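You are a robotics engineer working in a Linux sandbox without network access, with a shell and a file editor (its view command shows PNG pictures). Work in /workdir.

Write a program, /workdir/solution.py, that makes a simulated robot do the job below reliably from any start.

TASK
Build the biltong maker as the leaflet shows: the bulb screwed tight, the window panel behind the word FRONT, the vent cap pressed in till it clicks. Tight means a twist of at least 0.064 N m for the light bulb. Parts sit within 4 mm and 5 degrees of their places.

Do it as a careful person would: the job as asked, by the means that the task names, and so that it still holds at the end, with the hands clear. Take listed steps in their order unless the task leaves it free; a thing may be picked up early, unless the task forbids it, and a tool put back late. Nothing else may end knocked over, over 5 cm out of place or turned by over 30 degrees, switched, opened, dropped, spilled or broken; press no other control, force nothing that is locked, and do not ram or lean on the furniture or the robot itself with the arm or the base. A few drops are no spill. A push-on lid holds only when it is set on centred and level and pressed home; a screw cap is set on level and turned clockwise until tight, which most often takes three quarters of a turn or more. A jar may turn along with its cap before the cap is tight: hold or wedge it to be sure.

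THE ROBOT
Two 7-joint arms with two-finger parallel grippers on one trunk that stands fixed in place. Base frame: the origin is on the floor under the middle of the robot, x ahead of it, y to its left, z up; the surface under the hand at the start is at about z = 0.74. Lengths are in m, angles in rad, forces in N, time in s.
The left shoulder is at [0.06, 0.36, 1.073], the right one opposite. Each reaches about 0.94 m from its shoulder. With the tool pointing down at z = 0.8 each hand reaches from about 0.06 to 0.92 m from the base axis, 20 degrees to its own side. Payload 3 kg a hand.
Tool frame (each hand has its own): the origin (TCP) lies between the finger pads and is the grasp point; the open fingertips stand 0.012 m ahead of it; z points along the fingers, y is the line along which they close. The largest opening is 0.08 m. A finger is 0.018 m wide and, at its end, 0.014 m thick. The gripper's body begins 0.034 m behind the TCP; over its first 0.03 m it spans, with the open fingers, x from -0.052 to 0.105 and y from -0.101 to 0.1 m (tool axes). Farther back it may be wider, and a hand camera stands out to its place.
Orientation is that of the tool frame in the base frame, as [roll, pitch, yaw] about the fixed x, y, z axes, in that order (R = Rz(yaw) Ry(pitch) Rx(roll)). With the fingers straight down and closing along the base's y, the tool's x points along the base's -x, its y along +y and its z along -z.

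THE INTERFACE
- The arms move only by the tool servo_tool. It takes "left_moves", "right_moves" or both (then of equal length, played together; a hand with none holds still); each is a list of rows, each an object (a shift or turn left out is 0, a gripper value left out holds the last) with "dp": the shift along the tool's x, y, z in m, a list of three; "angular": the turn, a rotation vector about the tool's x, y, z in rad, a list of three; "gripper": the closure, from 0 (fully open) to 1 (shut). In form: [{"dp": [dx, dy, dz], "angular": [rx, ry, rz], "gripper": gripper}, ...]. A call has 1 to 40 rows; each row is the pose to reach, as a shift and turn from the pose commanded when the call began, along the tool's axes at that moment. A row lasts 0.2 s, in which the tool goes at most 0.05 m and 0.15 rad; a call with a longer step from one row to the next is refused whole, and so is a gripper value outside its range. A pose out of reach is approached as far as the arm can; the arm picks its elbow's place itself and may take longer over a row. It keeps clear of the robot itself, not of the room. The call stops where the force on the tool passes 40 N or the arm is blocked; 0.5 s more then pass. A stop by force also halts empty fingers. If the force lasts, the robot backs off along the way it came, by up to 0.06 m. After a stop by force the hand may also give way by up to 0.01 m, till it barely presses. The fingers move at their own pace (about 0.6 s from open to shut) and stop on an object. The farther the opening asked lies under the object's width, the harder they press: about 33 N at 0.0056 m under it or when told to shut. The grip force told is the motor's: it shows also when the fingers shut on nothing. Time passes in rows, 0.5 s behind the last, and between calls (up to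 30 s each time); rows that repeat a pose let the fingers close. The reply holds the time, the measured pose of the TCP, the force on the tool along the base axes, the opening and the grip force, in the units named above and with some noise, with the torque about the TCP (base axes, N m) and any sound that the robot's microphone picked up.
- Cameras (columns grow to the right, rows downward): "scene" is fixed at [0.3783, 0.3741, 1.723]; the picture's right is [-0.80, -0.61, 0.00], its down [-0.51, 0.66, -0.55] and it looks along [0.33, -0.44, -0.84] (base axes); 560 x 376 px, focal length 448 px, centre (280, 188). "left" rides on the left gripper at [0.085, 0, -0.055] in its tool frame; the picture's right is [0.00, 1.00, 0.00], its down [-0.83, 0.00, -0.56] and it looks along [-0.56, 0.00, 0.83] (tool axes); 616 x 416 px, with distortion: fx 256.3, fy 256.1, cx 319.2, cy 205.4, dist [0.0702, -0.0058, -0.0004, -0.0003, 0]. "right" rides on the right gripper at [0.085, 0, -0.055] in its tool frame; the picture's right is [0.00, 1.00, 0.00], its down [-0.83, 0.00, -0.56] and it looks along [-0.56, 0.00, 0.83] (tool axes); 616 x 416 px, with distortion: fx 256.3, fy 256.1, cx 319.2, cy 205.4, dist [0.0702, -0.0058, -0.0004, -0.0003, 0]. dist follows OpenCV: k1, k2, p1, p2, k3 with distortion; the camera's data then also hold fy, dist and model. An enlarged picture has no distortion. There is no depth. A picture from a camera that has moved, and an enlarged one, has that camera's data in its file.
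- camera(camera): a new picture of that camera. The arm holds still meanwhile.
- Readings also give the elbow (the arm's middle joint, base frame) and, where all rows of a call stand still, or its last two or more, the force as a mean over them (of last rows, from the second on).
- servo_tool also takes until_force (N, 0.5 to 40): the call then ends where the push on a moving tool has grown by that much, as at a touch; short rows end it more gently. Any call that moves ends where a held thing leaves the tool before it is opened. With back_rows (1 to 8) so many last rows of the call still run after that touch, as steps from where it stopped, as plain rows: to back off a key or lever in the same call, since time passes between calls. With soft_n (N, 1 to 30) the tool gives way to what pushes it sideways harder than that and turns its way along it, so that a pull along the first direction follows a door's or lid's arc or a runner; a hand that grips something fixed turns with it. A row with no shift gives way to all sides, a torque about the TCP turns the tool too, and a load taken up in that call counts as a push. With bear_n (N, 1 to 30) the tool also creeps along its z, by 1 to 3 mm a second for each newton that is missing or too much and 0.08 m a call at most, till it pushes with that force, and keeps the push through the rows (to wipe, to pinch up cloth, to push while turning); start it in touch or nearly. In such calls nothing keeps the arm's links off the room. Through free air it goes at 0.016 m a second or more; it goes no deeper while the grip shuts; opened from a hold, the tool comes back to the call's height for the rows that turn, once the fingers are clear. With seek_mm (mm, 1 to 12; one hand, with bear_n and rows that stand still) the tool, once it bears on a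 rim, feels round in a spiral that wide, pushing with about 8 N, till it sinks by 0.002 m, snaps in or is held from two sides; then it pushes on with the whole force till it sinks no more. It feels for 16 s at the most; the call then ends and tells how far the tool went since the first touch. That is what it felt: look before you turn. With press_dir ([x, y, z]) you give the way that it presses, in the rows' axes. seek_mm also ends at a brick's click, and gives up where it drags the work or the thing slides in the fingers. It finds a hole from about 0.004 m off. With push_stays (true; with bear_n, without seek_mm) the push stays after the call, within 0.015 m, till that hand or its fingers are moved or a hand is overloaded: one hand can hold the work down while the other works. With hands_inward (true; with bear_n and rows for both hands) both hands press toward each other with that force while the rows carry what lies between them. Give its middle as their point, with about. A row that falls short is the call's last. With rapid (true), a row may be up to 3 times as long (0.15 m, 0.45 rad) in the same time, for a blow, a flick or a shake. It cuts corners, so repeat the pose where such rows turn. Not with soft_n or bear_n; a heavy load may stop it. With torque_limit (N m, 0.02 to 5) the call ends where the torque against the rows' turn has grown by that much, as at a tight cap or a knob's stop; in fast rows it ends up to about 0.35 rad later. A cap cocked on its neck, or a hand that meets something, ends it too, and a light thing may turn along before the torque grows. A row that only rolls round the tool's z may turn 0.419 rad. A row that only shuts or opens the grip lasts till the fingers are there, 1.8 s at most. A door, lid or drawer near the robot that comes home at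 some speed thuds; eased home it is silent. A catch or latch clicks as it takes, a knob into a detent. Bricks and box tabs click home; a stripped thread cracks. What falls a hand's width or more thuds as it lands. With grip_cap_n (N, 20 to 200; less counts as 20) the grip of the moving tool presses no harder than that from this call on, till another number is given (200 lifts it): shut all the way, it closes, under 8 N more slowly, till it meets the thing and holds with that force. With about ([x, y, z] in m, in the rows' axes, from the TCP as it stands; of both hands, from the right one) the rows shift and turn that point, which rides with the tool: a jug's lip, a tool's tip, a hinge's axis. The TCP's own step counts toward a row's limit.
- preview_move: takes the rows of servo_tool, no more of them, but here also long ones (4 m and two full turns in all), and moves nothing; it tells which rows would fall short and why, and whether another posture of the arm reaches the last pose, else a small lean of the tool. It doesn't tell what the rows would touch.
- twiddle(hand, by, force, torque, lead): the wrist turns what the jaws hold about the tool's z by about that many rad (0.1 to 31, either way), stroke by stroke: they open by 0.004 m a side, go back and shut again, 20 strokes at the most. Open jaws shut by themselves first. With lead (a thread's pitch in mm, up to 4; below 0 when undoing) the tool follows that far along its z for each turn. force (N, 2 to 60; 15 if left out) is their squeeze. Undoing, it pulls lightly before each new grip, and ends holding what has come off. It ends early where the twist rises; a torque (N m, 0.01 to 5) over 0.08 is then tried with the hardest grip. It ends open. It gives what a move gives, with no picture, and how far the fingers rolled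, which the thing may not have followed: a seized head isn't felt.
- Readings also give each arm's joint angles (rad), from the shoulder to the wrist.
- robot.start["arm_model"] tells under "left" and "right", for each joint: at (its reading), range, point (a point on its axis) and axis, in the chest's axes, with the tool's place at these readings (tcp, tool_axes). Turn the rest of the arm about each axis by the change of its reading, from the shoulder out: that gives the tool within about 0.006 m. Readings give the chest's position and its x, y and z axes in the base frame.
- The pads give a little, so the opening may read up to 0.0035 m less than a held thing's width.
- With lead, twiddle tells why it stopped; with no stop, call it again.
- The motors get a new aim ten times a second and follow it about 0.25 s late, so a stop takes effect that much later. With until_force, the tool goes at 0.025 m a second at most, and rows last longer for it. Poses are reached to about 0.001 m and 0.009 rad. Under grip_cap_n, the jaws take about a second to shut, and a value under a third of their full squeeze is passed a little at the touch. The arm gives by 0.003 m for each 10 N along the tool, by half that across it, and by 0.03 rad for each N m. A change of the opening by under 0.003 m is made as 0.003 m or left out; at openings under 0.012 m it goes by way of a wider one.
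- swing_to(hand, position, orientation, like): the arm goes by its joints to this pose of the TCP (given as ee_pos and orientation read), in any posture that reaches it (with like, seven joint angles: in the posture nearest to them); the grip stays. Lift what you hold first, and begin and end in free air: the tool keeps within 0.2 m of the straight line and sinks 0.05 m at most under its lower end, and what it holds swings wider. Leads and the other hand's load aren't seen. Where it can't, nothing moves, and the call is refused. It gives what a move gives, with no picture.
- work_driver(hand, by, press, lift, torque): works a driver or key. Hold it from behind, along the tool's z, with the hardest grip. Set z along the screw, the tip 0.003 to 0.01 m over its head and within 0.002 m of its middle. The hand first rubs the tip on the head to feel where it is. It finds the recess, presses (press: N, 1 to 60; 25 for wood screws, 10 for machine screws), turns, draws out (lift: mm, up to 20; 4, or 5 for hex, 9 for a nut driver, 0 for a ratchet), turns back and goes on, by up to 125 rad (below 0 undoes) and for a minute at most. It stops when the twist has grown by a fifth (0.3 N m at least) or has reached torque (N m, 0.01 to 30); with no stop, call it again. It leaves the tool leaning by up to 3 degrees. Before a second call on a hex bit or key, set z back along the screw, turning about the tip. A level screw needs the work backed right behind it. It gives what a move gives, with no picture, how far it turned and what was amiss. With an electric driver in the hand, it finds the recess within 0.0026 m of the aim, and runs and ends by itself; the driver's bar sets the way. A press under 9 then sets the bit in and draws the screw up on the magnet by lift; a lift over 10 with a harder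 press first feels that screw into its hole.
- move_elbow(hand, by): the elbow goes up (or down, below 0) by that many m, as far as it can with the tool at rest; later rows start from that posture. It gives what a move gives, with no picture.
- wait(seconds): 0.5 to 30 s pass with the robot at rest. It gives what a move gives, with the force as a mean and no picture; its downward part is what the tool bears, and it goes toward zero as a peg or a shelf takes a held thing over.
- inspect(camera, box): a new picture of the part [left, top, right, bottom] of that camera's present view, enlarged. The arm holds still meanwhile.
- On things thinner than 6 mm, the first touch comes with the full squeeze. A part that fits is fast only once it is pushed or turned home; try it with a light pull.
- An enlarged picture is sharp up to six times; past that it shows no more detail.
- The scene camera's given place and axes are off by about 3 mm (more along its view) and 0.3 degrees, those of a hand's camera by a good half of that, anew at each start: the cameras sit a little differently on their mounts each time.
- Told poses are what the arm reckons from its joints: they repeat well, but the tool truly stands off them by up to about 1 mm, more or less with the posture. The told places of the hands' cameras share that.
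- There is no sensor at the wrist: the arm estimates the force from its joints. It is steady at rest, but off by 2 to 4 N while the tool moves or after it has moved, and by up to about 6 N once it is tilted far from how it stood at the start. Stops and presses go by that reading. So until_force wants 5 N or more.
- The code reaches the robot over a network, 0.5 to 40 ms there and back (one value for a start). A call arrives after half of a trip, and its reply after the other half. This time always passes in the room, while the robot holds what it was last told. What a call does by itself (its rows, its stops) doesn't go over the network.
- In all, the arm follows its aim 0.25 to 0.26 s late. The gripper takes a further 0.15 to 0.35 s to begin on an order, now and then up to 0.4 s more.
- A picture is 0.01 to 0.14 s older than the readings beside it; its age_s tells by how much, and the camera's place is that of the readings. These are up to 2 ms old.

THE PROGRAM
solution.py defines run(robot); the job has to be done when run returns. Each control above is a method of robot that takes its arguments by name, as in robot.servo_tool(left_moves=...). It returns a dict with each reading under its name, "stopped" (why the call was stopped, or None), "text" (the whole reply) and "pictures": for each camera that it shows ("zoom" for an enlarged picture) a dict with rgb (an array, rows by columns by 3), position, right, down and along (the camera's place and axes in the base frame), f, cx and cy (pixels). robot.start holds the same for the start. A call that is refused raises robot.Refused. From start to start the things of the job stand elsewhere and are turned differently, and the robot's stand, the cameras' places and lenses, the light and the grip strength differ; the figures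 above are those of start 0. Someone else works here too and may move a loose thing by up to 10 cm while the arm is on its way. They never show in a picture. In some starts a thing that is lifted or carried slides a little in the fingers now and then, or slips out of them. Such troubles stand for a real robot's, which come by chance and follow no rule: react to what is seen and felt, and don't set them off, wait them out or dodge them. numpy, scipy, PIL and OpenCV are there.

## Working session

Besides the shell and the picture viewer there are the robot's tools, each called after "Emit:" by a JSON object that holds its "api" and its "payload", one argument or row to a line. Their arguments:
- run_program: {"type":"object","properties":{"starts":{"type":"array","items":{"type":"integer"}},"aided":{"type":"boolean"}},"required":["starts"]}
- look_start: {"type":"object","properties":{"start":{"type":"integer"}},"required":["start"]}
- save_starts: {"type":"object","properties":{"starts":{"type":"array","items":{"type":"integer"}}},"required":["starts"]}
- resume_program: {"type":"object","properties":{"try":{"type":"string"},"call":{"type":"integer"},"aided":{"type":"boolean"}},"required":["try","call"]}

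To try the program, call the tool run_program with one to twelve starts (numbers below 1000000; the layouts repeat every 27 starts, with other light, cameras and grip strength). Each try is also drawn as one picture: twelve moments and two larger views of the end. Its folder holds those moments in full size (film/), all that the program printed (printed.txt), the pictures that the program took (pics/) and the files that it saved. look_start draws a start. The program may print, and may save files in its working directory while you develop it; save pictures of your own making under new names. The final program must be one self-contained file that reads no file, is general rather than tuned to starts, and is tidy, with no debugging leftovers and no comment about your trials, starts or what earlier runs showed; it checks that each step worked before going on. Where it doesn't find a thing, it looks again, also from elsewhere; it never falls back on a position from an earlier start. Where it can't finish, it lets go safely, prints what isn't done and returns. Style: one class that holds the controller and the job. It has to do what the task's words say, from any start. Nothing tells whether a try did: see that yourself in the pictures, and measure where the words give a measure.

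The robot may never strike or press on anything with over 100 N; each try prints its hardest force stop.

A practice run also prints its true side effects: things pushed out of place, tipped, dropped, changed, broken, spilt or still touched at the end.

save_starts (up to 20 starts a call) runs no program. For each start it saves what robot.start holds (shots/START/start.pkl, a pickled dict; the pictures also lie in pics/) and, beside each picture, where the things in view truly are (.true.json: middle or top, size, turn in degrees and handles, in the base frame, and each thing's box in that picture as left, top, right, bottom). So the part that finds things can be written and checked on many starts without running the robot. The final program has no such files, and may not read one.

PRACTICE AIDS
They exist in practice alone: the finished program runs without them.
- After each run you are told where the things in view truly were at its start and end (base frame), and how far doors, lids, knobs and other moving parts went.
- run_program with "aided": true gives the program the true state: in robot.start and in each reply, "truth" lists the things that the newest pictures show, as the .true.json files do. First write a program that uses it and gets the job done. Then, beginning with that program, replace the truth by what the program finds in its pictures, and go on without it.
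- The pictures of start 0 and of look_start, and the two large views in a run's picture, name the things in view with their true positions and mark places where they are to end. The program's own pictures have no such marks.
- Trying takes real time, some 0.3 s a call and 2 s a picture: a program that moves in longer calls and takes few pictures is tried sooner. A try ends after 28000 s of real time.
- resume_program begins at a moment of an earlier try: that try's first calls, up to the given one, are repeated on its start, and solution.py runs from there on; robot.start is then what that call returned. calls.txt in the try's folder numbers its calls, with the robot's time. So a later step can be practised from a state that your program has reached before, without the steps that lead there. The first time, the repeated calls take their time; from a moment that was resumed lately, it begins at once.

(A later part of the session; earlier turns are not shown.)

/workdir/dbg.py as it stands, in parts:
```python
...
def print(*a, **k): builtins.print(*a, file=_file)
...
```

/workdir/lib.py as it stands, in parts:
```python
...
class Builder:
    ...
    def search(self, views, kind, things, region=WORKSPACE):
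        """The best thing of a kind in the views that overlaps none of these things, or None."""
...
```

```bash
cd /workdir && cat src/20_vision.py; cat dbg.py e10.py e12.py lg.sh lf.sh
```

```text
def make_view(picture, hand, tool_pose, hands):
    """A picture with its camera's told place on the hand and the hands that may hide things."""
    camera = np.eye(4)
    camera[:3] = np.array([picture[key] for key in ("right", "down", "along", "position")]).T
    light = cv2.GaussianBlur(picture["rgb"].astype(np.float32), (0, 0), 0.6) + 8
    return SimpleNamespace(light=light, focal=picture["f"], hand=hand, hands=hands,
                           centre=np.array([picture["cx"], picture["cy"]]) - 0.5,
                           tool=tool_pose, lens=inverse(tool_pose) @ camera, camera=camera, maps={})


def project(view, points):
    local = apply(inverse(view.camera), points)
    return local[..., :2] / np.maximum(local[..., 2:], 1e-3) * view.focal + view.centre


def in_picture(view, pixels):
    return ((pixels > 2) & (pixels < np.array(view.light.shape[1::-1]) - 3)).all(-1)


def sample(image, pixels):
    flat = pixels.reshape(-1, pixels.shape[-2], 2).astype(np.float32)
    values = cv2.remap(image, flat, None, cv2.INTER_LINEAR, borderMode=cv2.BORDER_REPLICATE)
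    return values.reshape(pixels.shape[:-1] + image.shape[2:])


def hidden(eye, points, things, skin=0.0007):
    """Which of the points the things hide from the eye."""
    blocked = np.zeros(points.shape[:-1], bool)
    for item in things:
        into = inverse(item.pose)
        start = apply(into, eye)
        rays = apply(into, points) - start
        rays[np.abs(rays) < 1e-9] = 1e-9
        for low, high in item.shape.boxes:
            if ((low < start) & (start < high)).all():
                continue
            first, second = (low + skin - start) / rays, (high - skin - start) / rays
            enter, leave = np.minimum(first, second).max(-1), np.maximum(first, second).min(-1)
            blocked |= (enter < leave) & (enter > 0) & (enter < 1)
    return blocked


def colour_map(view, name):
    """How surely each pixel shows the named colour, from 0 to 1."""
    red, green, blue = np.log(np.moveaxis(view.light, -1, 0))
    warm, light = red - blue, (red + green + blue) / 3

    def above(value, level, width):
        return np.clip((value - level) / width + 0.5, 0, 1)

    leaf = above(green - (red + blue) / 2, 0.12, 0.06) * (1 - above(warm, 0.15, 0.1))
    wood, table = above(warm, 0.22, 0.12), above(-warm, 0.2, 0.1) * (1 - leaf)
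    plain = np.clip(1 - wood - table - leaf, 0, 1)
    level = np.median(light[table > 0.5]) if (table > 0.5).any() else np.median(light)
    white = plain * above(light, min(level + 0.25, 5.4), 0.2)
    return {"wood": wood, "table": table, "green": leaf, "plain": plain, "white": white,
            "grey": plain - white, "tinted": 1 - plain, "solid": 1 - table,
            "dark": above(level - light, 0.45, 0.4) * (1 - table)}[name].astype(np.float32)


def colours(view, name):
    """A view's map of the named colour, or with "free" of what no hand covers; each is made once."""
    if name not in view.maps:
        view.maps[name] = free_pixels(view) if name == "free" else colour_map(view, name)
    return view.maps[name]


def plan_view(views, name, height, grid):
    """The named colour as the views show it at this height, and where they show it at all."""
    points = np.dstack([grid, np.full(grid.shape[:2], height)])
    total, weight = np.zeros((2,) + grid.shape[:2], np.float32)
    for view in views:
        eye, pixels = view.camera[:3, 3], project(view, points)
        steep = unit(eye - points)[..., 2] ** 6
        seen = steep * in_picture(view, pixels) * sample(colours(view, "free"), pixels)
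        total += seen * sample(colours(view, name), pixels)
        weight += seen
    return (total + 0.003) / (weight + 0.01)


def bare_table(views, spots, step=0.005):
    """Which of the spots the views show as table; small marks and gleams on it don't count."""
    low, high = spots.min((0, 1)) - 0.03, spots.max((0, 1)) + 0.03
    grid = np.dstack(np.meshgrid(*map(np.arange, low, high, (step, step)), indexing="ij"))
    table = (plan_view(views, "table", TABLE, grid) > 0.5).astype(np.uint8)
    table = cv2.morphologyEx(table, cv2.MORPH_CLOSE, np.ones((5, 5), np.uint8))
    cells = np.round((spots - low) / step).astype(int)
    return table[cells[..., 0], cells[..., 1]] > 0


def free_pixels(view):
    """A mask of the pixels that no hand covers."""
    mask = np.ones(view.light.shape[:2], np.float32)
    for hand in view.hands:
        for corners in hand.shape.boxes:
            points = apply(hand.pose, box_skin(corners, 0.03))
            points = points[apply(inverse(view.camera), points)[:, 2] > 0.03]
            if len(points):
                hull = cv2.convexHull(project(view, points).astype(np.int32))
                cv2.fillConvexPoly(mask, hull, 0.0)
    return mask


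def scan(views, kind, height, region, count=1, step=0.003):
    """The likeliest places of a kind of thing standing at this height, with their scores."""
    form = SHAPES[kind]
    pad = int(0.19 / step)
    xs, ys = (np.arange(low - pad * step, high + pad * step, step) for low, high in region)
    grid = np.dstack(np.meshgrid(xs, ys, indexing="ij"))
    maps = [plan_view(views, name, height + points[0, 2], grid) for name, points in form.marks]
    rows, columns = len(xs) - 2 * pad, len(ys) - 2 * pad
    yaws = np.arange(-90, 90, 3.0) if form.period else [0.0]
    best, best_yaw = np.zeros((2, rows, columns), np.float32)
    for yaw in yaws:
        score = np.ones((rows, columns), np.float32)
        for colours, (_, points) in zip(maps, form.marks):
            cells = np.round(apply(turn("z", yaw), points)[:, :2] / step).astype(int) + pad
            score *= 0.1 + 0.9 * sum(colours[i:i + rows, j:j + columns] for i, j in cells) / len(cells)
        best_yaw[score > best] = yaw
        best = np.maximum(best, score)
    found = []
    for _ in range(count):
        i, j = np.unravel_index(best.argmax(), best.shape)
        pose = shift(xs[i + pad], ys[j + pad], height) @ turn("z", best_yaw[i, j])
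        found.append((float(best[i, j]) ** (1 / len(maps)), pose))
        cv2.circle(best, (int(j), int(i)), int(0.012 / step), 0.0, -1)
    return found


def likeness(views, item):
    """How well the colours in the views suit a thing at its pose, from 0 to 1."""
    scores = []
    for name, points in item.shape.marks:
        spots = apply(item.pose, points)
        scores.append(0.1 + 0.9 * plan_view(views, name, spots[0, 2], spots[None, :, :2]).mean())
    return np.prod(scores) ** (1 / len(scores))


def core_shown(views, item, poses, others):
    """For each pose of a thing, the share of its core that has the right colour in the views."""
    if not item.shape.core:
        return np.ones(len(poses))
    name, points = item.shape.core
    spots = np.array([apply(pose, points) for pose in poses])
    total = weight = np.full(len(poses), 0.01)
    for view in views:
        pixels = project(view, spots)
        seen = in_picture(view, pixels) & ~hidden(view.camera[:3, 3], spots, [*others, *view.hands])
        total, weight = total + dot(seen, sample(colours(view, name), pixels)), weight + seen.sum(1)
    return total / weight


def lines_of(item, eye):
    """The pieces of line that a thing shows to an eye, in the thing's frame."""
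    eye = apply(inverse(item.pose), eye)
    lines = [item.shape.pieces]
    for *ends, radii in item.shape.cones:
        axis, sight = np.subtract(ends[1], ends[0]), eye - ends[0]
        side = np.cross(unit(axis), sight)
        facing = (radii[0] + (radii[1] - radii[0]) * (sight @ axis) / (axis @ axis)) / np.linalg.norm(side)
        if abs(facing) < 0.9:
            front, flank = facing * unit(np.cross(side, axis)), np.sqrt(1 - facing ** 2) * unit(side)
            lines.append(pieces([ends + np.outer(radii, front + way * flank) for way in (1, -1)]))
    for centre, radius in item.shape.balls:
        sight = eye - centre
        share = radius / np.linalg.norm(sight)
        across = unit(np.cross(sight, (0.3, 0.1, 1)))
        axes = np.array([across, np.cross(unit(sight), across), unit(sight)])
        rim = np.array(ring(radius * np.sqrt(1 - share ** 2), radius * share)) @ axes
        lines.append(rim[rim.mean(1)[:, 2] > -0.5 * radius] + centre)
    return np.concatenate(lines)


def lever(frame, points, gradients):
    """How values with these gradients at these points change with a twist in this frame."""
    local = gradients @ frame[:3, :3]
    return np.c_[local, np.cross(apply(inverse(frame), points), local)]


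def trace(view, item, others, reach, peaks=6):
    """Looks for edges in a picture, up to reach to both sides of each visible line of a thing."""
    eye = view.camera[:3, 3]
    lines = apply(item.pose, lines_of(item, eye))
    ends = project(view, lines)
    length = np.linalg.norm(ends[:, 1] - ends[:, 0], axis=1)
    depth = apply(inverse(view.camera), lines.mean(1))[:, 2]
    keep = in_picture(view, ends).all(1) & (length > 1.5) & (depth > 0.03)
    tested = lines[:, :1] + np.array([0.1, 0.5, 0.9])[:, None] * (lines[:, 1:] - lines[:, :1])
    keep[keep] = ~hidden(eye, tested[keep], [item, *others, *view.hands]).any(1)
    if keep.sum() < 3:
        return None
    lines, ends, length, depth = lines[keep], ends[keep], length[keep], depth[keep]
    along, pixel = ends[:, 1] - ends[:, 0], depth / view.focal
    normal = unit(along[:, ::-1] * (1, -1))
    half = int(np.clip(reach / np.median(pixel), 4, 90))
    spots = ends[:, :1] + np.linspace(0.1, 0.9, 8)[:, None] * along[:, None]
    steps = np.arange(-half - 2, half + 3)
    profile = sample(view.light, spots[:, :, None] + steps[:, None] * normal[:, None, None]).mean(1)
    slope = np.linalg.norm(profile[:, 2:] ** 1.5 - profile[:, :-2] ** 1.5, axis=-1)
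    before, at, after = slope[:, :-2], slope[:, 1:-1], slope[:, 2:]
    contrast = np.linalg.norm(np.log(profile[:, 3:-1] / profile[:, 1:-3]), axis=-1)
    crest = np.where((at >= before) & (at > after) & (contrast > 0.025), contrast, 0)
    place = steps[2:-2] + (before - after) / np.minimum(2 * (before - 2 * at + after), -1e-6)
    order = np.argsort(-crest, axis=1)[:, :peaks]
    crest, place = (np.take_along_axis(values, order, 1) for values in (crest, place))
    middle = lines.mean(1)
    sideways = np.c_[normal, -dot(normal, project(view, middle) - view.centre) / view.focal]
    return SimpleNamespace(view=view, item=item, points=middle, pixel=pixel,
                           gradients=sideways @ view.camera[:3, :3].T,
                           weight=np.clip(length / 12, 0.3, 1), strength=crest / (crest + 0.12),
                           offsets=np.where(crest > 0, place, 0) * pixel[:, None])


def settle(traces, rows, sigmas, spent, starts, scales):
    """From each start, the steps that bring the lines onto nearby edges, and how each line matches.

    rows tell how each line moves with the unknowns, sigmas how far these may be off, and spent
    how far they have gone already.
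    """
    offsets, strength, pixel, weight = (np.concatenate([getattr(t, key) for t in traces])
                                        for key in ("offsets", "strength", "pixel", "weight"))
    noise = np.hypot(0.0005, 0.5 * pixel)
    steps = starts
    for scale in scales:
        width = np.hypot(scale, 0.7 * pixel)[:, None]
        gaps = offsets - (steps @ rows.T)[..., None]
        pull = strength / (1 + (gaps / width) ** 2) ** 2
        pick = pull.argmax(-1)
        aims = offsets[np.arange(len(offsets)), pick]
        match = pull.max(-1) * weight
        weighted = rows.T * (match / np.hypot(noise, scale / 2) ** 2)[:, None]
        normal = weighted @ rows + np.diag(sigmas ** -2.0)
        right = dot(weighted, aims[:, None]) - spent / sigmas ** 2
        steps = np.linalg.solve(normal, right[..., None])[..., 0]
    return steps, match, weight


def fit(views, loose, fixed, mounts, calibrate=False):
    """Moves the loose things till their lines lie on the edges in the views.

    loose holds pairs of a thing and how far its pose may be off, as a shift and a turn in its
    pivot's frame; if the base is among them, the parts built into it go along with it. Each view's
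    camera gives a little too; with calibrate, so do the camera mounts. Each loose thing gets a
    quality, from 0 to 1.
    """
    items = [item for item, _ in loose]
    sigmas = [np.r_[sigma[:3], np.radians(sigma[3:])] + 1e-5 for _, sigma in loose]
    sigmas += [VIEW_ERROR] * len(views) + [MOUNT_ERROR * (1 if calibrate else 1e-3)] * len(HANDS)
    sigmas = np.array(sigmas)
    spent = np.zeros_like(sigmas)
    priors, told = [item.pose for item in items], dict(mounts)
    random = np.random.default_rng(0)
    base = next((i for i, item in enumerate(items) if item.kind == "base"), None)
    riders = [i for i, item in enumerate(items) if item.seat is not None and base is not None]

    def around(i):
        return [other for other in (*items, *fixed) if other is not items[i]]

    def placed(i, step):
        return priors[i] @ items[i].pivot @ twist(step) @ inverse(items[i].pivot)

    def place_all():
        for i, item in enumerate(items):
            item.pose = placed(i, spent[i])
        for i in riders:
            items[i].pose = items[base].pose @ inverse(priors[base]) @ items[i].pose
        for hand, step in zip(HANDS, spent[-len(HANDS):]):
            mounts[hand] = told[hand] @ CAMERA @ twist(step) @ inverse(CAMERA)
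        for view, step in zip(views, spent[len(items):]):
            view.camera = view.tool @ mounts[view.hand] @ view.lens @ twist(step)

    def improve(chosen, reach, starts, scales):
        place_all()
        traces, rows = [], []
        for (v, view), i in product(enumerate(views), chosen):
            found = trace(view, items[i], around(i), reach)
            if found:
                block = np.zeros((len(found.points),) + sigmas.shape)
                joints = {i: (1, items[i].pose @ items[i].pivot), len(items) + v: (-1, view.camera),
                          HANDS.index(view.hand) - len(HANDS): (-1, view.tool @ CAMERA)}
                if i in riders and base in chosen:
                    joints[base] = 1, items[base].pose @ items[base].pivot
                for index, (sign, frame) in joints.items():
                    block[:, index] = sign * lever(frame, found.points, found.gradients)
                traces.append(found)
                rows.append(block.reshape(len(block), -1))
        if not traces:
            return
        steps, match, weight = settle(traces, np.vstack(rows), sigmas.ravel(), spent.ravel(),
                                      starts.reshape(len(starts), -1), scales)
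        totals = spent + steps.reshape(starts.shape)
        owners = np.concatenate([[id(t.item)] * len(t.points) for t in traces])
        for i in chosen:
            poses = [placed(i, total[i]) for total in totals]
            match[:, owners == id(items[i])] *= core_shown(views, items[i], poses, around(i))[:, None]
        best = (match.sum(1) - 0.15 * ((totals / sigmas) ** 2).sum((1, 2))).argmax()
        moved = [*chosen, *range(len(items), len(spent))]
        spent[moved] = totals[best, moved]
        for i in chosen:
            own = owners == id(items[i])
            items[i].quality = match[best, own].sum() / (weight[own].sum() + 2)

    for i, item in sorted(enumerate(items), key=lambda pair: pair[0] != base and pair[0] not in riders):
        item.quality = 0.0
        size = np.linalg.norm(item.shape.skin - item.pivot[:3, 3], axis=1).max()
        play = sigmas[i, :3].max() + size * sigmas[i, 3:].max()
        starts = np.zeros((80,) + sigmas.shape)
        starts[1:, i] = random.normal(size=(79, 6)) * sigmas[i]
        first = np.clip(play / 4, 0.001, 0.004)
        improve([i, *riders] if i == base else [i], 2 * play + 0.004, starts, np.geomspace(first, 0.0007, 7))
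    for scale in (0.001, 0.0006):
        improve(range(len(items)), 0.004, np.zeros((1,) + sigmas.shape), [scale, 0.0005, 0.0004])
    place_all()


def lean_of(item, base_pose):
    """The angle by which a built-in panel leans; other parts don't lean."""
    top = apply(inverse(base_pose @ item.seat) @ item.pose, (0, 0, PANEL_HEIGHT))
    return -np.degrees(top[1] / PANEL_HEIGHT) if item.kind in PANELS else 0.0


def overlaps(item, things, depth):
    """Whether a thing reaches this deep into one of the others; a rod may lie in its rest."""
    things = [other for other in things if {other.kind, item.kind} != {"rest", "rod"}]
    depth = min(depth, np.ptp(item.shape.skin, axis=0).min() / 3)
    return clearance(item.pose[None], item.shape.boxes, things)[0] < -depth


# ---- development only ----
import pickle, os, time, traceback
import builtins, sys
_file = open('log.txt', 'w', buffering=1)
_truth = open('truth.txt', 'w', buffering=1) if _file is not sys.stdout else sys.stdout
def print(*a, **k): builtins.print(*a, file=_file)
def say(*a): builtins.print(*a); print(*a)
def oops():
    print(traceback.format_exc()); builtins.print(traceback.format_exc().strip().split('\n')[-1])
np.set_printoptions(suppress=True, linewidth=200)
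_log = {'n': 0, 'pics': 0}
def show(it):
    e = Rotation.from_matrix(it.pose[:3, :3]).as_euler('ZYX', degrees=True)
    return f"{it.kind} {np.round(it.pose[:3,3],4)} ypr {np.round(e,2)} q {it.quality:.2f}"
def mm(T):
    v = untwist(T); return f"{np.round(v[:3]*1e3,1)}mm {np.round(np.degrees(v[3:]),2)}deg"
def overlay(view, items, others):
    im = np.clip(view.light - 8, 0, 255).astype('u1'); eye = view.camera[:3, 3]
    for k, it in enumerate(items):
        lines = apply(it.pose, lines_of(it, eye))
        if not len(lines): continue
        hid = hidden(eye, lines.mean(1), [*items, *others, *view.hands]) | (apply(inverse(view.camera), lines.mean(1))[:, 2] < 0.03)
        a = lines[:, 0] * .7 + lines[:, 1] * .3; b = lines[:, 0] * .3 + lines[:, 1] * .7
        for p, q in zip(project(view, a)[~hid], project(view, b)[~hid]):
            f = lambda x: tuple(np.clip(np.round(x * 16), -1e6, 1e6).astype(int).tolist())
            cv2.line(im, f(p), f(q), [(255,0,0),(0,255,0),(255,0,255),(255,255,0),(0,255,255)][k % 5], 1, cv2.LINE_AA, 4)
    return im
def slim(it):
    return dict(kind=it.kind, pose=it.pose.copy(), pivot=getattr(it, 'pivot', None), seat=getattr(it, 'seat', None), boxes=it.shape.boxes if it.kind == 'obstacle' else None)
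def fat(d):
    if d['kind'] == 'obstacle': return obstacle(d['pose'], *d['boxes'])
    it = thing(d['kind'], d['pose'].copy()); it.pivot = d['pivot'].copy(); it.seat = d.get('seat'); return it
_Builder = Builder
def INJECT(b, hand): return np.eye(4)
class Builder(_Builder):
    def call(self, name, **a):
        self.calls = getattr(self, 'calls', 0) + 1; widths = {h: self.width(h) for h in HANDS if self.held[h]}
        try: r = super().call(name, **a)
        except RuntimeError: print(f'   [{self.calls}] {name} LOST', self.now['stopped'], self.now['text'].count('heard'), self.sounds[-1:]); raise
        for h, w in widths.items():
            if abs(self.width(h) - w) > 0.0004: print(f'   [{self.calls}] {name} WIDTH {h} {w} -> {self.width(h)}')
        extra = [l for l in r['text'].split('\n') if l.strip() and not l.startswith(('t:', 'hardest', 'stops so', 'left_', 'right_', 'chest', 'left joints', 'right joints', 'stopped in'))]
        if name != 'inspect' and (r['stopped'] or extra):
            h = a.get('hand') or ('left' if 'left_moves' in a else 'right')
            print(f'   [{self.calls}] {name} {h}: STOP={str(r["stopped"])[:75]} F={r[h+"_contact_force"]} w={r[h+"_width"]}', extra)
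        if name == 'inspect': self.note_truth(r)
        return r
    def look(self, hand, points=None):
        v = super().look(hand, points); _log['pics'] += 1; v.n = _log['pics']; v.truth = self.now.get('truth'); return v
    def go(self, hand, goal, things):
        t = time.process_time(); super().go(hand, goal, things)
        print(f'  [{self.calls}] t={self.now["t"]:.0f} go {hand} {np.round(tool_angles(hand, goal), 2)} elbow y {self.now[hand+"_elbow"][1]:.2f} sw {57*linkage(self.models[hand], np.array(self.now[hand + "_joint angles"]))[2][3,2]:.0f} cpu {time.process_time()-t:.1f}')
    def route(self, hand, goal, things):
        r = super().route(hand, goal, things)
        if r[1] > 0: print('   route lack', hand, round(r[1], 4), np.round(tool_angles(hand, self.pose(hand)), 2), '->', np.round(tool_angles(hand, goal), 2))
        return r
    def refit(self, views, *loose, **k):
        _log['n'] += 1; n = _log['n']; items = [i for i, _ in loose]; before = [i.pose.copy() for i in items]
        os.makedirs('fits', exist_ok=True)
        pickle.dump(dict(views=[{**{a: b for a, b in vars(v).items() if a not in ('light', 'maps', 'hands')}, 'hands': [slim(h) for h in v.hands]} for v in views],
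                         loose=[(slim(i), s) for i, s in loose], fixed=[slim(o) for o in self.others(*items)], mounts=dict(self.mounts)), open(f'fits/{n:03d}.pkl', 'wb'))
        ok = super().refit(views, *loose, **k)
        for i, b in zip(items, before): print(f'  [{self.calls}] fit{n} {show(i)} moved {mm(inverse(b) @ i.pose)}')
        ims = [overlay(v, items, self.others(*items)) for v in views[-3:]]; h = min(i.shape[0] for i in ims)
        cv2.imwrite(f'fits/{n:03d}.jpg', np.hstack([i[:h] for i in ims])[..., ::-1], [1, 88])
        return ok
    def dump(self, name='state.pkl'):
        pickle.dump(dict(things=[{**slim(t), 'extra': {k: v for k, v in vars(t).items() if k not in ('shape', 'pose', 'pivot', 'kind')}} for t in self.things], room=[slim(t) for t in self.room], mounts=self.mounts,
                         start={k: v for k, v in self.now.items() if k != 'pictures'}, calls=self.calls, base_start=self.base_start, views=getattr(self,'views',[]) if name in ('s0.pkl','s1.pkl') else [], lenses=self.lenses,
                         held={h: next((k for k, t in enumerate(self.things) if t is i), None) for h, i in self.held.items()}), open(name, 'wb'))
    def load(self, name):
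        d = pickle.load(open(name, 'rb')); self.things = [fat(t) for t in d['things']]; self.room = [fat(t) for t in d['room']]; self.mounts = d['mounts']
        for t, e in zip(self.things, d['things']): vars(t).update(e['extra'])
        self.base = self.all_of('base')[0]; self.calls = d['calls']; self.views = d.get('views', []); self.base_start = d.get('base_start', self.base.pose)
        self.held = {h: None if k is None else self.things[k] for h, k in d.get('held', dict.fromkeys(HANDS)).items()}
    def plan(self, item, way, things):
        t = time.process_time(); p = super().plan(item, way, things)
        g = lambda G: np.round(np.r_[G[:3, 3] * 1e3, tool_angles('right', G)[3:]]).astype(int).tolist()
        print(f'PLAN {item.kind} cost {p.cost:.2f} {p.giver} {g(p.first)}' + (f' -> {p.hand} {g(p.grip)}' if p.hand != p.giver else ''), 'spin', round(heading(p.spin)), f'cpu {time.process_time()-t:.1f}')
        return p
    def grasp(self, hand, item, grip, sigma):
        super().grasp(hand, item, grip, sigma); print(f'  [{self.calls}] GRIP {item.kind} w {self.width(hand)} f {self.now[hand + "_finger_force"]}')
    def sight(self, hand, *a):
        ok = super().sight(hand, *a); it = self.held[hand]; print(f'  [{self.calls}] SIGHT {it.kind} {ok} q {it.quality:.2f} slid', mm(inverse(it.pivot) @ it.grip)); return ok
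    def insert(self, hand, poses):
        poses = [p @ INJECT(self, hand) for p in poses]; r = super().insert(hand, poses); print(f'  [{self.calls}] insert -> {r}', mm(inverse(poses[-1]) @ self.held[hand].pose)); return r
    def seated(self, item, seat, anchors, views):
        ok = super().seated(item, seat, anchors, views); found = inverse(self.base.pose) @ item.pose
        seat = min(seat @ HANDLING[item.kind].spins, key=lambda pose: np.abs(pose - found).sum())
        print('CONFIRM', item.kind, ok, mm(inverse(seat) @ found), f'q {item.quality:.2f}'); return ok
    def succeeds(self, action, *a):
        try: action(*a)
        except (RuntimeError, self.robot.Refused) as e:
            say(f'TROUBLE [{self.calls}]', e); print(''.join(traceback.format_tb(e.__traceback__)[1:-1])); self.troubles = getattr(self, 'troubles', 0) + 1
            self.dump(f'fail{self.troubles}.pkl'); return False
        return True
    def follow_up(self, item, views):
        before = item.pose; ok = super().follow_up(item, views)
        if not ok or item.pose is not before: print('  follow_up', ok, show(item), 'moved', mm(inverse(before) @ item.pose))
        return ok
    def note_truth(self, r):
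        known = self.__dict__.setdefault('truth', [])
        for t in r.get('truth', []):
            if not any(u['name'] == t['name'] and np.linalg.norm(np.subtract(u['centre'], t['centre'])) < 0.002 and abs((u['tilt'] or 0) - (t['tilt'] or 0)) < 2 for u in known):
                known.append(t); builtins.print(f'[{self.calls}]', t['name'], t['centre'], 'yaw', t['yaw'], 'tilt', t['tilt'], file=_truth)
    def mark(self, name):
        self.dump(name + '.pkl'); print(f'==== {name} call {self.calls} t={self.now["t"]:.0f}')
NAMES = 'survey clear room0 room1 room2 near bulb pan back window g0 g1 r0 r1 r2 lid cap'.split()
def job(b, first=0, last=99):
    "the steps from first on"
    try:
        if first: b.loose = lambda kind: None; b.rods_by_distance = lambda: [None] * 3
        steps = b.steps()
        for k in range(first): next(steps)
        if first: del b.loose, b.rods_by_distance
        for k, (step, part) in enumerate(steps, first):
            if k > last: return
            if not b.attempt(step, part): say('FAILED', NAMES[k]); break
            b.mark('s%d' % k); print('====', NAMES[k])
        b.finish(); say('not seated:', [t.kind for t in b.things if t.seat is None and t.kind in PARTS], f'calls {b.calls} t {b.now["t"]:.0f}')
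    except Exception: oops(); b.dump('crash.pkl')
def resume(robot, path):
    d = pickle.load(open(path, 'rb')); first = pickle.load(open('/workdir/shots/0/start.pkl', 'rb'))
    class R:
        start = {**d['start'], **robot.start, 'pictures': d.get('lenses', first['pictures'])}
        def __getattr__(s, k): return getattr(robot, k)
    b = Builder(R()); b.load(path); return b
def run(robot):
    b=Builder(robot); b.rise(); job(b)
RUN,K='028_start27',10
def run(robot):
    job(resume(robot,f'/workdir/runs/{RUN}/s{K}.pkl'),K+1)
#!/bin/bash
# short view of a log: lg.sh run [from-pattern]
grep -v "^    \|^  File\| fit[0-9]* " /workdir/runs/$1/log.txt | sed 's/  */ /g; s/\[ /[/g' | cut -c1-${W:-170} | awk -v p="${2:-.}" '$0~p{f=1} f'
#!/bin/bash
# lf.sh RUN from to : log between two call numbers, with truth
( sed 's/  */ /g; s/\[ /[/g; s/ \]/]/g' /workdir/runs/$1/log.txt | grep "^ \[\|^PLAN\|^CONF\|^TROU" | grep -v " go \|^PLAN rod" | awk -F'[][]' '/^ \[/{n=$2} {print n+0"\t"$0}'; awk -F'[][]' '{print $2-0.5"\t  TRUE"$0}' /workdir/runs/$1/truth.txt ) | sort -s -n -k1,1 | awk -F'\t' -v a=$2 -v b=$3 '$1>=a&&$1<=b{print $2}' | sed 's/stopped in row/row/; s/the force on the tool changed by as much as//; s/ moved.*//' | cut -c1-${W:-130}
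```

```bash
cd /workdir && ./lf.sh 034_start85 0 50 | head -50; cat src/15_arm.py | head -120; ls runs/034_start85/ | head -30
```

```text
  TRUE[4] back panel [0.615, 0.344, 0.866] yaw 15.0 tilt 2
  TRUE[4] window panel [0.643, 0.243, 0.866] yaw 15.0 tilt 2
  TRUE[4] gauze panel [0.628, 0.299, 0.865] yaw 15.0 tilt 2
  TRUE[4] gauze panel [0.655, 0.199, 0.865] yaw 15.0 tilt 2
  TRUE[4] drip pan [0.518, -0.372, 0.749] yaw -84.0 tilt 0
  TRUE[4] hanging rod [0.48, -0.073, 0.76] yaw -94.0 tilt 7
  TRUE[4] hanging rod [0.514, -0.076, 0.76] yaw -94.0 tilt 7
  TRUE[4] hanging rod [0.59, -0.013, 0.746] yaw -89.0 tilt 0
  TRUE[4] vented lid [0.722, -0.36, 0.758] yaw 77.0 tilt 0
  TRUE[4] light bulb [0.525, 0.092, 0.78] yaw -85.0 tilt 0
  TRUE[4] vent cap [0.493, -0.223, 0.752] yaw -84.0 tilt 0
  TRUE[10] grooved base [0.695, -0.07, 0.804] yaw -90.0 tilt 0
  TRUE[10] rod rest [0.514, -0.076, 0.75] yaw -94.0 tilt 0
  TRUE[10] bulb stand [0.525, 0.092, 0.752] yaw -85.0 tilt 0
  TRUE[10] leaflet [0.954, -0.336, 0.873] yaw -92.0 tilt 0
  TRUE[10] panel holder [0.637, 0.265, 0.758] yaw -75.0 tilt 0
 [21] fit1 base [0.6942 -0.07 0.7399] ypr [0.07 -0. 0.01] q 0.71
 [25] fit2 holder [0.6358 0.2646 0.7399] ypr [15.41 -0. 0.] q 0.56
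PLAN base cost 0.00 left [0, 66, 106, 0, 0, 0] spin 0 cpu 0.0
 [27] fit3 base [0.6944 -0.0705 0.7399] ypr [0.1 -0. 0.01] q 0.64
 [31] fit4 base [0.6945 -0.0705 0.7399] ypr [0.07 -0. 0.01] q 0.64
 [32] GRIP base w 0.012 f 29.0
 [33] servo_tool left: STOP=row 4 (left hand):  w F=[5.8, 0.2, 0.9] w=0.012 []
  TRUE[37] grooved base [0.698, -0.07, 0.804] yaw -90.0 tilt 0
 [39] fit5 base [0.6971 -0.0712 0.74] ypr [-0.16 0.28 -0.03] q 0.67
TROUBLE [39] there is no way to get a rod from beside the base
TROUBLE [50] there is no way to get a rod from beside the base
TROUBLE [61] there is no way to get a rod from beside the base
TROUBLE [72] there is no way to get a rod from beside the base
TROUBLE [83] there is no way to get a rod from beside the base


def tool_angles(hand, pose):
    """A tool pose as position, yaw, roll and tilt, the yaw wound as this hand's wrist allows."""
    yaw, roll, pitch = Rotation.from_matrix((pose @ DOWN)[:3, :3]).as_euler("ZXY", degrees=True)
    middle = -60 * SIDE[hand]
    return np.r_[pose[:3, 3], middle + wrap(yaw - middle), roll, -pitch]


def tool_poses(values):
    poses = np.tile(np.eye(4), (len(values), 1, 1))
    poses[:, :3, :3] = Rotation.from_euler("ZXY", values[:, 3:] * (1, 1, -1), degrees=True).as_matrix()
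    poses[:, :3, 3] = values[:, :3]
    return poses @ DOWN


def leg_length(start, end):
    """The length of a leg between two sets of tool angles, a turn of 2 degrees counting as 1 cm."""
    return max(np.linalg.norm(end[:3] - start[:3]), np.abs(end[3:] - start[3:]).sum() / 200)


def path_through(stops, step, ease=False):
    """Tool poses along straight legs, a step apart at most; with ease, each leg starts and ends slowly."""
    values = []
    for start, end in zip(stops[:-1], stops[1:]):
        steps = leg_length(start, end) / step
        share = np.linspace(0, 1, int(np.ceil(steps)) + 1)[1:]
        if ease:
            speed = np.minimum(1, np.arange(1, np.ceil(steps) + 3) / 3)
            speed = np.minimum(speed, speed[::-1])
            share = np.cumsum(speed) / speed.sum()
        values += list(start + share[:, None] * (end - start))
    return tool_poses(np.array(values or stops[-1:]))


def ways_between(start, end):
    """Ways to try between two sets of tool angles: plain ones by their length, then detours."""
    ways = [[start, end]]
    for height, inward in product(np.arange(0.85, 1.33, 0.04), (1.2, 0.7, 0.62, 0.54, 0.47)):
        rise = [np.r_[stop[:2], max(stop[2], height), stop[3:]] for stop in (start, end)]
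        near = [np.r_[min(stop[0], inward), stop[1:]] for stop in rise]
        ways += [[start, near[0], end], [start, near[1], end], [start, *near, end],
                 [start, rise[0], *near, rise[1], end],
                 [start, rise[0], np.r_[near[0][:3], end[3:]], rise[1], end],
                 [start, rise[0], np.r_[near[1][:3], start[3:]], rise[1], end]]
    distinct = {}
    for way in ways:
        way = [way[0], *(b for a, b in zip(way, way[1:]) if leg_length(a, b) > 1e-6)]
        distinct[np.round(way, 3).tobytes()] = way
    random, detours = np.random.default_rng(0), []
    for _ in range(300):
        shares = np.sort(random.random((2, 6)), axis=0)
        swerves = random.normal(size=(2, 6)) * (0.05, 0.07, 0.06, 15, 0, 10) + (0, 0, 0.03, 0, 0, 0)
        detours.append([start, *(start + shares * (end - start) + swerves), end])

    def length(way):
        return sum(map(leg_length, way, way[1:])) + 0.04 * len(way)

    return sorted(distinct.values(), key=length) + sorted(detours, key=length)


def angle_between(a, b):
    return np.degrees(np.arccos(np.clip(dot(a, b), -1, 1)))


def frames(origins, x_axes, z_axes):
    poses = np.tile(np.eye(4), (len(origins), 1, 1))
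    x_axes = unit(x_axes - dot(x_axes, z_axes)[:, None] * z_axes)
    poses[:, :3] = np.stack([x_axes, np.cross(z_axes, x_axes), z_axes, origins], -1)
    return poses


def arm_links(hand, shoulder, poses):
    """For each tool pose, with the elbow up: the arm's reach to spare, and where its links are.

    The room left in the wrist joints counts as reach too, at two millimetres a degree.
    """
    pointing = poses[:, :3, 2]
    knuckle = poses[:, :3, 3] - WRIST_TO_TCP * pointing
    wrist, forearm = knuckle, unit(knuckle - shoulder - (0, 0, UPPER_ARM))
    for _ in range(4):
        outward = knuckle - wrist + FOREARM * forearm
        outward = unit(outward - dot(outward, pointing)[:, None] * pointing)
        wrist = knuckle - WRIST_OFFSET * outward
        span = np.linalg.norm(wrist - shoulder, axis=1)
        along = unit(wrist - shoulder)
        up = unit((0, 0, 1) - along[:, 2:] * along)
        lift = np.arccos(np.clip((UPPER_ARM ** 2 + span ** 2 - FOREARM ** 2) / (2 * UPPER_ARM * span), -1, 1))
        elbow = shoulder + UPPER_ARM * (np.cos(lift)[:, None] * along + np.sin(lift)[:, None] * up)
        slope = -FOREARM_BEND - np.arcsin(UPPER_ARM * np.sin(lift) / FOREARM)
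        forearm = np.cos(slope)[:, None] * along + np.sin(slope)[:, None] * up
    bend = np.degrees(np.arctan2(dot(forearm, outward), dot(forearm, pointing)))
    swivel = angle_between(np.cross(outward, pointing), np.cross(up, along))
    roll = np.degrees(np.arctan2(dot(outward, poses[:, :3, 1]), -dot(outward, poses[:, :3, 0])))
    roll = wrap(roll * SIDE[hand] - (ROLL_INWARD - ROLL_OUTWARD) / 2)
    room = np.minimum.reduce([bend + 9, 170 - bend, 110 - swivel,
                              (ROLL_INWARD + ROLL_OUTWARD) / 2 - 8 - np.abs(roll)])
    spare = np.minimum.reduce([UPPER_ARM + FOREARM - span, span - 0.28, room / 500])
    return spare, link_boxes(hand, elbow, wrist, knuckle, up, pointing)


def link_boxes(hand, elbow, wrist, knuckle, up, pointing):
    """The wrist and the forearm, each as its poses and its boxes; both bulge to the inner side."""
    bulge = np.array([-0.06, 0.125]) * SIDE[hand]
    wrist_boxes = [box((-0.1, 0.05), 0.06, (-0.085, 0.055)), box((-0.145, -0.035), bulge, 0.055)]
    arm_boxes = [box(0.06, bulge, (-FOREARM, 0)), box(0.06, 0.115, (-FOREARM - 0.06, 0.07 - FOREARM))]
    return [(frames(knuckle, knuckle - wrist, pointing), np.array(wrist_boxes)),
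            (frames(wrist, up, unit(wrist - elbow)), np.array(arm_boxes))]


def linkage(model, angles):
    """At these joint angles: the tool's pose, a point on each joint's axis, and those axes."""
    pose, points, axes = model["chest"], [], []
    for point, axis, angle in zip(model["point"], model["axis"], angles - model["at"]):
        points.append(apply(pose, point))
        axes.append(pose[:3, :3] @ axis)
        pose = pose @ about(point, twist(np.r_[0, 0, 0, np.multiply(axis, angle)]))
    tip = shift(*model["tcp"])
    tip[:3, :3] = np.transpose(model["tool_axes"])
    return pose @ tip, np.array(points), np.array(axes)
calls.txt
fail1.pkl
fail2.pkl
fail3.pkl
fail4.pkl
fail5.pkl
film
film.png
fits
log.txt
pics
printed.txt
s0.pkl
s1.pkl
s2.pkl
s3.pkl
solution.py
truth.txt
```

View /workdir/start0/pics/000_scene.png

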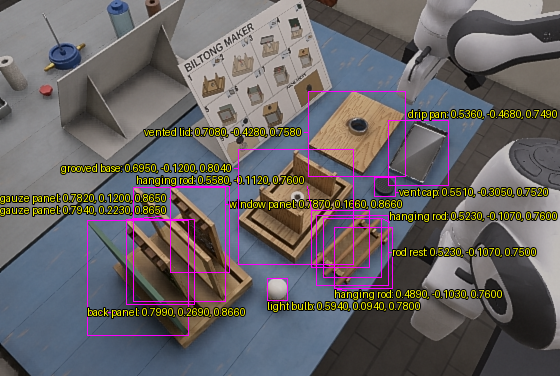

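```bash
cd /workdir && grep -n "\[3[0-9]\]" runs/034_start85/log.txt | cut -c1-260; sed -n 30,38p runs/034_start85/calls.txt | cut -c1-400; for r in runs/03[1-4]*; do grep -h -A1 "GRIP base" $r/log.txt | cut -c1-200; done; cat runs/034_start85/printed.txt | tail -8 | cut -c1-300
```

```text
23:  [31] fit4 base [ 0.6945 -0.0705  0.7399] ypr [ 0.07 -0.    0.01] q 0.64 moved [ 0.1  0.  -0. ]mm [ 0.   -0.   -0.02]deg
24:  [32] GRIP base w 0.012 f 29.0
25:   [33] servo_tool left: STOP=stopped in row 4 (left hand): the force on the tool changed by as much as w F=[5.8, 0.2, 0.9] w=0.012 []
26:  [36] t=68 go left [ 0.65 -0.1   0.98 30.    0.   -7.  ] elbow y 0.20 sw -4 cpu 0.1
27:  [38] t=71 go left [  0.65  -0.04   0.98 -30.     0.    -7.  ] elbow y 0.23 sw -8 cpu 0.1
28:  [39] fit5 base [ 0.6971 -0.0712  0.74  ] ypr [-0.16  0.28 -0.03] q 0.67 moved [ 1.  -0.5  0. ]mm [ 0.   -0.01  0.05]deg
93:TROUBLE [39] there is no way to get a rod from beside the base
30 58.8 s servo_tool
31 58.8 s inspect
32 60.4 s servo_tool
33 61.8 s servo_tool
34 63.2 s servo_tool
35 65.3 s servo_tool
36 67.7 s servo_tool
37 67.7 s inspect
38 70.7 s servo_tool
  [32] GRIP base w 0.012 f 29.0
   [33] servo_tool left: STOP=stopped in row 4 (left hand): the force on the tool changed by as much as w F=[5.8, 0.2, 0.9] w=0.012 []
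TROUBLE [39] there is no way to get a rod from beside the base
TROUBLE [50] there is no way to get a rod from beside the base
TROUBLE [61] there is no way to get a rod from beside the base
TROUBLE [72] there is no way to get a rod from beside the base
TROUBLE [83] there is no way to get a rod from beside the base
FAILED room2
not seated: ['lid', 'gauze', 'window', 'gauze', 'back', 'pan', 'rod', 'rod', 'rod', 'cap', 'bulb'] calls 85 t 293
```

```bash
cd /workdir && ls runs | tr '\n' ' '; echo; grep -H "slipped out" runs/*/printed.txt | cut -c1-120; grep -H "SIGHT" runs/03[4-5]*/log.txt | python3 -c "
import sys,re
for l in sys.stdin:
    m=re.search(r'runs/(\S+)/log.*\[(\d+)\] SIGHT (\w+) (\w+) q (\S+) slid \[(.*)\]mm \[(.*)\]deg',l)
    a=[float(x) for x in m[6].split()]; b=[float(x) for x in m[7].split()]
    if max(map(abs,a))>2 or max(map(abs,b))>2.5: print(m[1],m[2],m[3],m[4],m[5],a,b)
"
```

```text
002_start1 004_start0 005_start0 006_start0 007_start0 008_start0 009_start27 009_start28 009_start31 009_start33 009_start34 009_start36 010_start27 010_start33 010_start53 011_start33 012_start27 012_start33 012_start42 012_start53 013_start27 014_start27 015_start27 016_start27 017_start27 018_start27 019_start27 020_start27 021_start27 022_start27 022_start30 023_start30 024_start27 025_start27 026_start27 027_start27 028_start27 029_start27 030_start27 030_start40 031_start54 031_start55 031_start56 031_start57 031_start58 031_start59 031_start60 031_start61 032_start62 032_start63 032_start64 032_start65 032_start66 032_start67 032_start68 032_start69 032_start70 032_start71 032_start72 032_start73 033_start73 034_start74 034_start75 034_start76 034_start77 034_start78 034_start79 034_start80 034_start81 034_start82 034_start83 034_start84 034_start85 035_start81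 
runs/030_start27/printed.txt:RuntimeError: the rod slipped out of the fingers
runs/032_start63/printed.txt:TROUBLE [302] the rod slipped out of the fingers
runs/034_start79/printed.txt:TROUBLE [263] the rod slipped out of the fingers
runs/034_start81/printed.txt:TROUBLE [401] the cap slipped out of the fingers
runs/034_start82/printed.txt:TROUBLE [227] the rod slipped out of the fingers
034_start75 115 back True 0.56 [-1.0, 0.5, 0.6] [-0.06, -2.86, -0.23]
034_start76 107 pan True 0.58 [-2.3, 1.5, 3.7] [-1.28, 0.74, 0.68]
034_start78 310 rod True 0.66 [-3.0, 0.3, 0.7] [-0.01, -0.07, -0.03]
034_start81 73 bulb True 0.44 [-1.1, 0.3, 1.6] [1.88, 2.69, -0.01]
034_start81 103 pan False 0.55 [-0.6, 0.9, 8.9] [-2.57, 0.55, 0.14]
034_start81 137 pan True 0.55 [-3.1, 1.0, 2.7] [-1.06, 0.38, 0.12]
034_start82 62 bulb True 0.44 [1.1, 1.3, 2.0] [1.5, -6.07, 0.03]
034_start82 90 pan True 0.54 [0.1, 1.0, 5.5] [-1.5, 0.63, -0.22]
034_start83 109 pan True 0.59 [2.1, 0.9, -0.5] [-0.71, 0.39, 0.57]
034_start84 103 pan True 0.52 [-2.1, 0.4, -0.1] [-0.56, 0.15, -0.09]
034_start84 244 rod True 0.70 [-2.3, 1.1, -0.9] [-0.07, -0.2, 0.05]
```

```bash
cd /workdir && ./lf.sh 034_start81 385 440 | head -50; echo ------; ./lf.sh 034_start82 280 400 | grep -v "fit" | head -50
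```

```text
  TRUE[386] hanging rod [0.658, -0.119, 0.971] yaw -90.0 tilt 9
  TRUE[386] vented lid [0.693, -0.118, 0.995] yaw -90.0 tilt 0
 [387] fit54 lid [0.6938 -0.1174 0.9768] ypr [-0.31 -0.17 -0.06] q 0.56
 [387] fit54 base [0.6937 -0.1177 0.7403] ypr [-0.22 -0. 0.] q 0.70
 [387] fit54 gauze [0.6933 -0.2254 0.7523] ypr [-0.22 -0. 0.97] q 0.00
 [387] fit54 window [0.6261 -0.1174 0.7523] ypr [-90.15 0.01 -0.2] q 0.59
 [387] fit54 gauze [0.6941 -0.0099 0.7523] ypr [179.78 0. -0.18] q 0.00
 [387] fit54 back [0.7615 -0.118 0.7523] ypr [-90.22 0. 0.12] q 0.00
CONFIRM lid True [0.1 0.4 -1.5]mm [-0.06 -0.17 -0.09]deg q 0.56
PLAN cap cost 0.02 right [0, 0, 23, 0, 0, 0] spin 0 cpu 0.7
 [390] fit55 cap [0.5517 -0.3039 0.74] ypr [-0. 0. 0.] q 0.47
 [394] fit56 cap [0.5523 -0.3041 0.7399] ypr [-0. 0. 0.] q 0.49
 [395] GRIP cap w 0.0499 f 37.8
 [401] servo_tool LOST row 6 (right hand): the held thing left the tool; the commanded pose is now the measured one 1 ['heard: thu
TROUBLE [401] the cap slipped out of the fingers
PLAN cap cost 101.58 left [0, 0, 26, -120, 0, -30] spin -90 cpu 0.8
TROUBLE [412] there is no way to get the cap to its place
PLAN cap cost 101.58 left [0, 0, 26, -120, 0, -30] spin -90 cpu 0.7
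TROUBLE [423] there is no way to get the cap to its place
PLAN cap cost 101.58 left [0, 0, 26, -120, 0, -30] spin -90 cpu 0.8
TROUBLE [434] there is no way to get the cap to its place
PLAN cap cost 101.58 left [0, 0, 26, -120, 0, -30] spin -90 cpu 0.8
TROUBLE [445] there is no way to get the cap to its place
  TRUE[403] vent cap [0.533, -0.141, 0.756] yaw -75.0 tilt 0
------
```

```bash
cd /workdir && for r in 030_start27 032_start63 034_start79 034_start81 034_start82; do echo "== $r"; n=$(grep -o "\[[0-9]*\] servo_tool LOST" runs/$r/log.txt | head -1 | tr -dc 0-9); [ -z "$n" ] && { grep -B8 "slipped" runs/$r/log.txt | head -12 | cut -c1-150; continue; }; grep -B9 "\[$n\] servo_tool LOST" runs/$r/log.txt | grep -v "fit" | cut -c1-220; sed -n "$((n-7)),$((n))p" runs/$r/calls.txt | tr '\n' ';'; echo; awk -F'[][]' -v n=$n '$2>n' runs/$r/truth.txt | head -3; done
```

```text
== 030_start27
           ~~~~~~~~~^^^^^^^^^^^^^^^^
  File "solution.py", line 1029, in move
    return self.follow(hand, path_through(stops, step, ease=True), **options)
           ~~~~~~~~~~~^^^^^^^^^^^^^^^^^^^^^^^^^^^^^^^^^^^^^^^^^^^^^^^^^^^^^^^
  File "solution.py", line 1014, in follow
    self.check_hold(hand)
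    ~~~~~~~~~~~~~~~^^^^^^
  File "solution.py", line 1023, in check_hold
    raise RuntimeError(f"the {item.kind} slipped out of the fingers")
RuntimeError: the rod slipped out of the fingers
== 032_start63
CONFIRM rod True [-0.1 -0.5 -0.4]mm [-0.01 -0.28  0.02]deg q 0.61
==== s12 call 293 t=718
==== r0
PLAN rod cost 0.53 right [0, 0, 8, 90, 0, 0] spin 0 cpu 1.7
  [295] t=726 go right [ 0.58 -0.58  0.82 90.    0.   -0.  ] elbow y -0.46 sw 2 cpu 0.1
   [302] servo_tool LOST stopped in row 17 (right hand): the held thing left the tool; the commanded pose is now the measured one 1 ['heard: thud']
295 725.8 s servo_tool;296 725.8 s inspect;297 726.8 s servo_tool;298 728.3 s servo_tool;299 730.8 s servo_tool;300 732.3 s servo_tool;301 735.0 s servo_tool;302 739.1 s servo_tool;
[304] hanging rod [0.641, -0.326, 0.746] yaw -91.0 tilt 16
[324] hanging rod [0.746, -0.071, 1.021] yaw -91.0 tilt 13
[335] window panel [0.712, -0.072, 0.87] yaw -91.0 tilt 1
== 034_start79
CONFIRM rod True [ 0.3 -1.9  0.1]mm [-0.13  0.12  0.07]deg q 0.53
==== s12 call 252 t=647
==== r0
PLAN rod cost 0.33 right [0, 0, 8, -90, 0, 0] spin 180 cpu 2.0
  [253] t=654 go left [ 0.52  0.33  1.22  0.    0.   -0.  ] elbow y 0.36 sw -0 cpu 0.1
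  [255] t=660 go right [ 0.64 -0.54  0.82 -0.    0.   -0.  ] elbow y -0.41 sw -4 cpu 0.2
  [261] GRIP rod w 0.0107 f 31.4
   [263] servo_tool LOST stopped in row 11 (right hand): the held thing left the tool; the commanded pose is now the measured one 1 ['heard: thud']
256 659.6 s inspect;257 660.6 s servo_tool;258 662.5 s servo_tool;259 665.1 s servo_tool;260 665.1 s inspect;261 666.6 s servo_tool;262 669.4 s servo_tool;263 672.2 s servo_tool;
[285] hanging rod [0.708, -0.02, 1.019] yaw -90.0 tilt 10
[296] hanging rod [0.709, -0.015, 0.971] yaw -90.0 tilt 9
[310] hanging rod [0.745, -0.021, 1.02] yaw -90.0 tilt 1
== 034_start81
CONFIRM lid True [ 0.1  0.4 -1.5]mm [-0.06 -0.17 -0.09]deg q 0.56
==== s15 call 387 t=900
==== lid
PLAN cap cost 0.02 right [0, 0, 23, 0, 0, 0] spin 0 cpu 0.7
  [389] t=905 go right [ 0.55 -0.3   0.83  0.   -0.    0.  ] elbow y -0.33 sw -2 cpu 0.3
  [395] GRIP cap w 0.0499 f 37.8
  [399] t=924 go left [ 0.52  0.33  1.22  0.    0.   -0.  ] elbow y 0.38 sw -3 cpu 0.3
   [401] servo_tool LOST stopped in row 6 (right hand): the held thing left the tool; the commanded pose is now the measured one 1 ['heard: thud']
394 910.6 s inspect;395 912.4 s servo_tool;396 915.1 s servo_tool;397 920.2 s servo_tool;398 921.2 s swing_to;399 924.1 s servo_tool;400 928.9 s servo_tool;401 930.6 s servo_tool;
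[403] vent cap [0.533, -0.141, 0.756] yaw -75.0 tilt 0
== 034_start82
PLAN rod cost 0.39 left [0, 0, 8, 90, 0, 0] spin 180 cpu 2.0
  [213] t=564 go left [ 0.58  0.4   0.82 90.    0.   -0.  ] elbow y 0.29 sw 15 cpu 0.2
  [216] fit31 rod [0.5799 0.3984 0.746 ] ypr [ 0.12  0.   -0.  ] q 0.60 moved [-0.1 -1.6 -0. ]mm [-0.   -0.    0.12]deg
  [220] fit32 rod [0.58   0.3976 0.746 ] ypr [ 0.12  0.   -0.  ] q 0.68 moved [ 0.1 -0.8 -0. ]mm [-0. -0. -0.]deg
  [221] GRIP rod w 0.0109 f 25.5
  [223] t=581 go right [ 0.52 -0.45  1.2   0.    0.   -0.  ] elbow y -0.47 sw 18 cpu 0.1
  [226] t=595 go left [  0.78   0.03   1.03 -89.93  10.01  -0.01] elbow y 0.27 sw -17 cpu 0.4
   [227] swing_to LOST stopped (left hand): the held thing left the tool; the commanded pose is now the measured one 0 []
TROUBLE [227] the rod slipped out of the fingers
```

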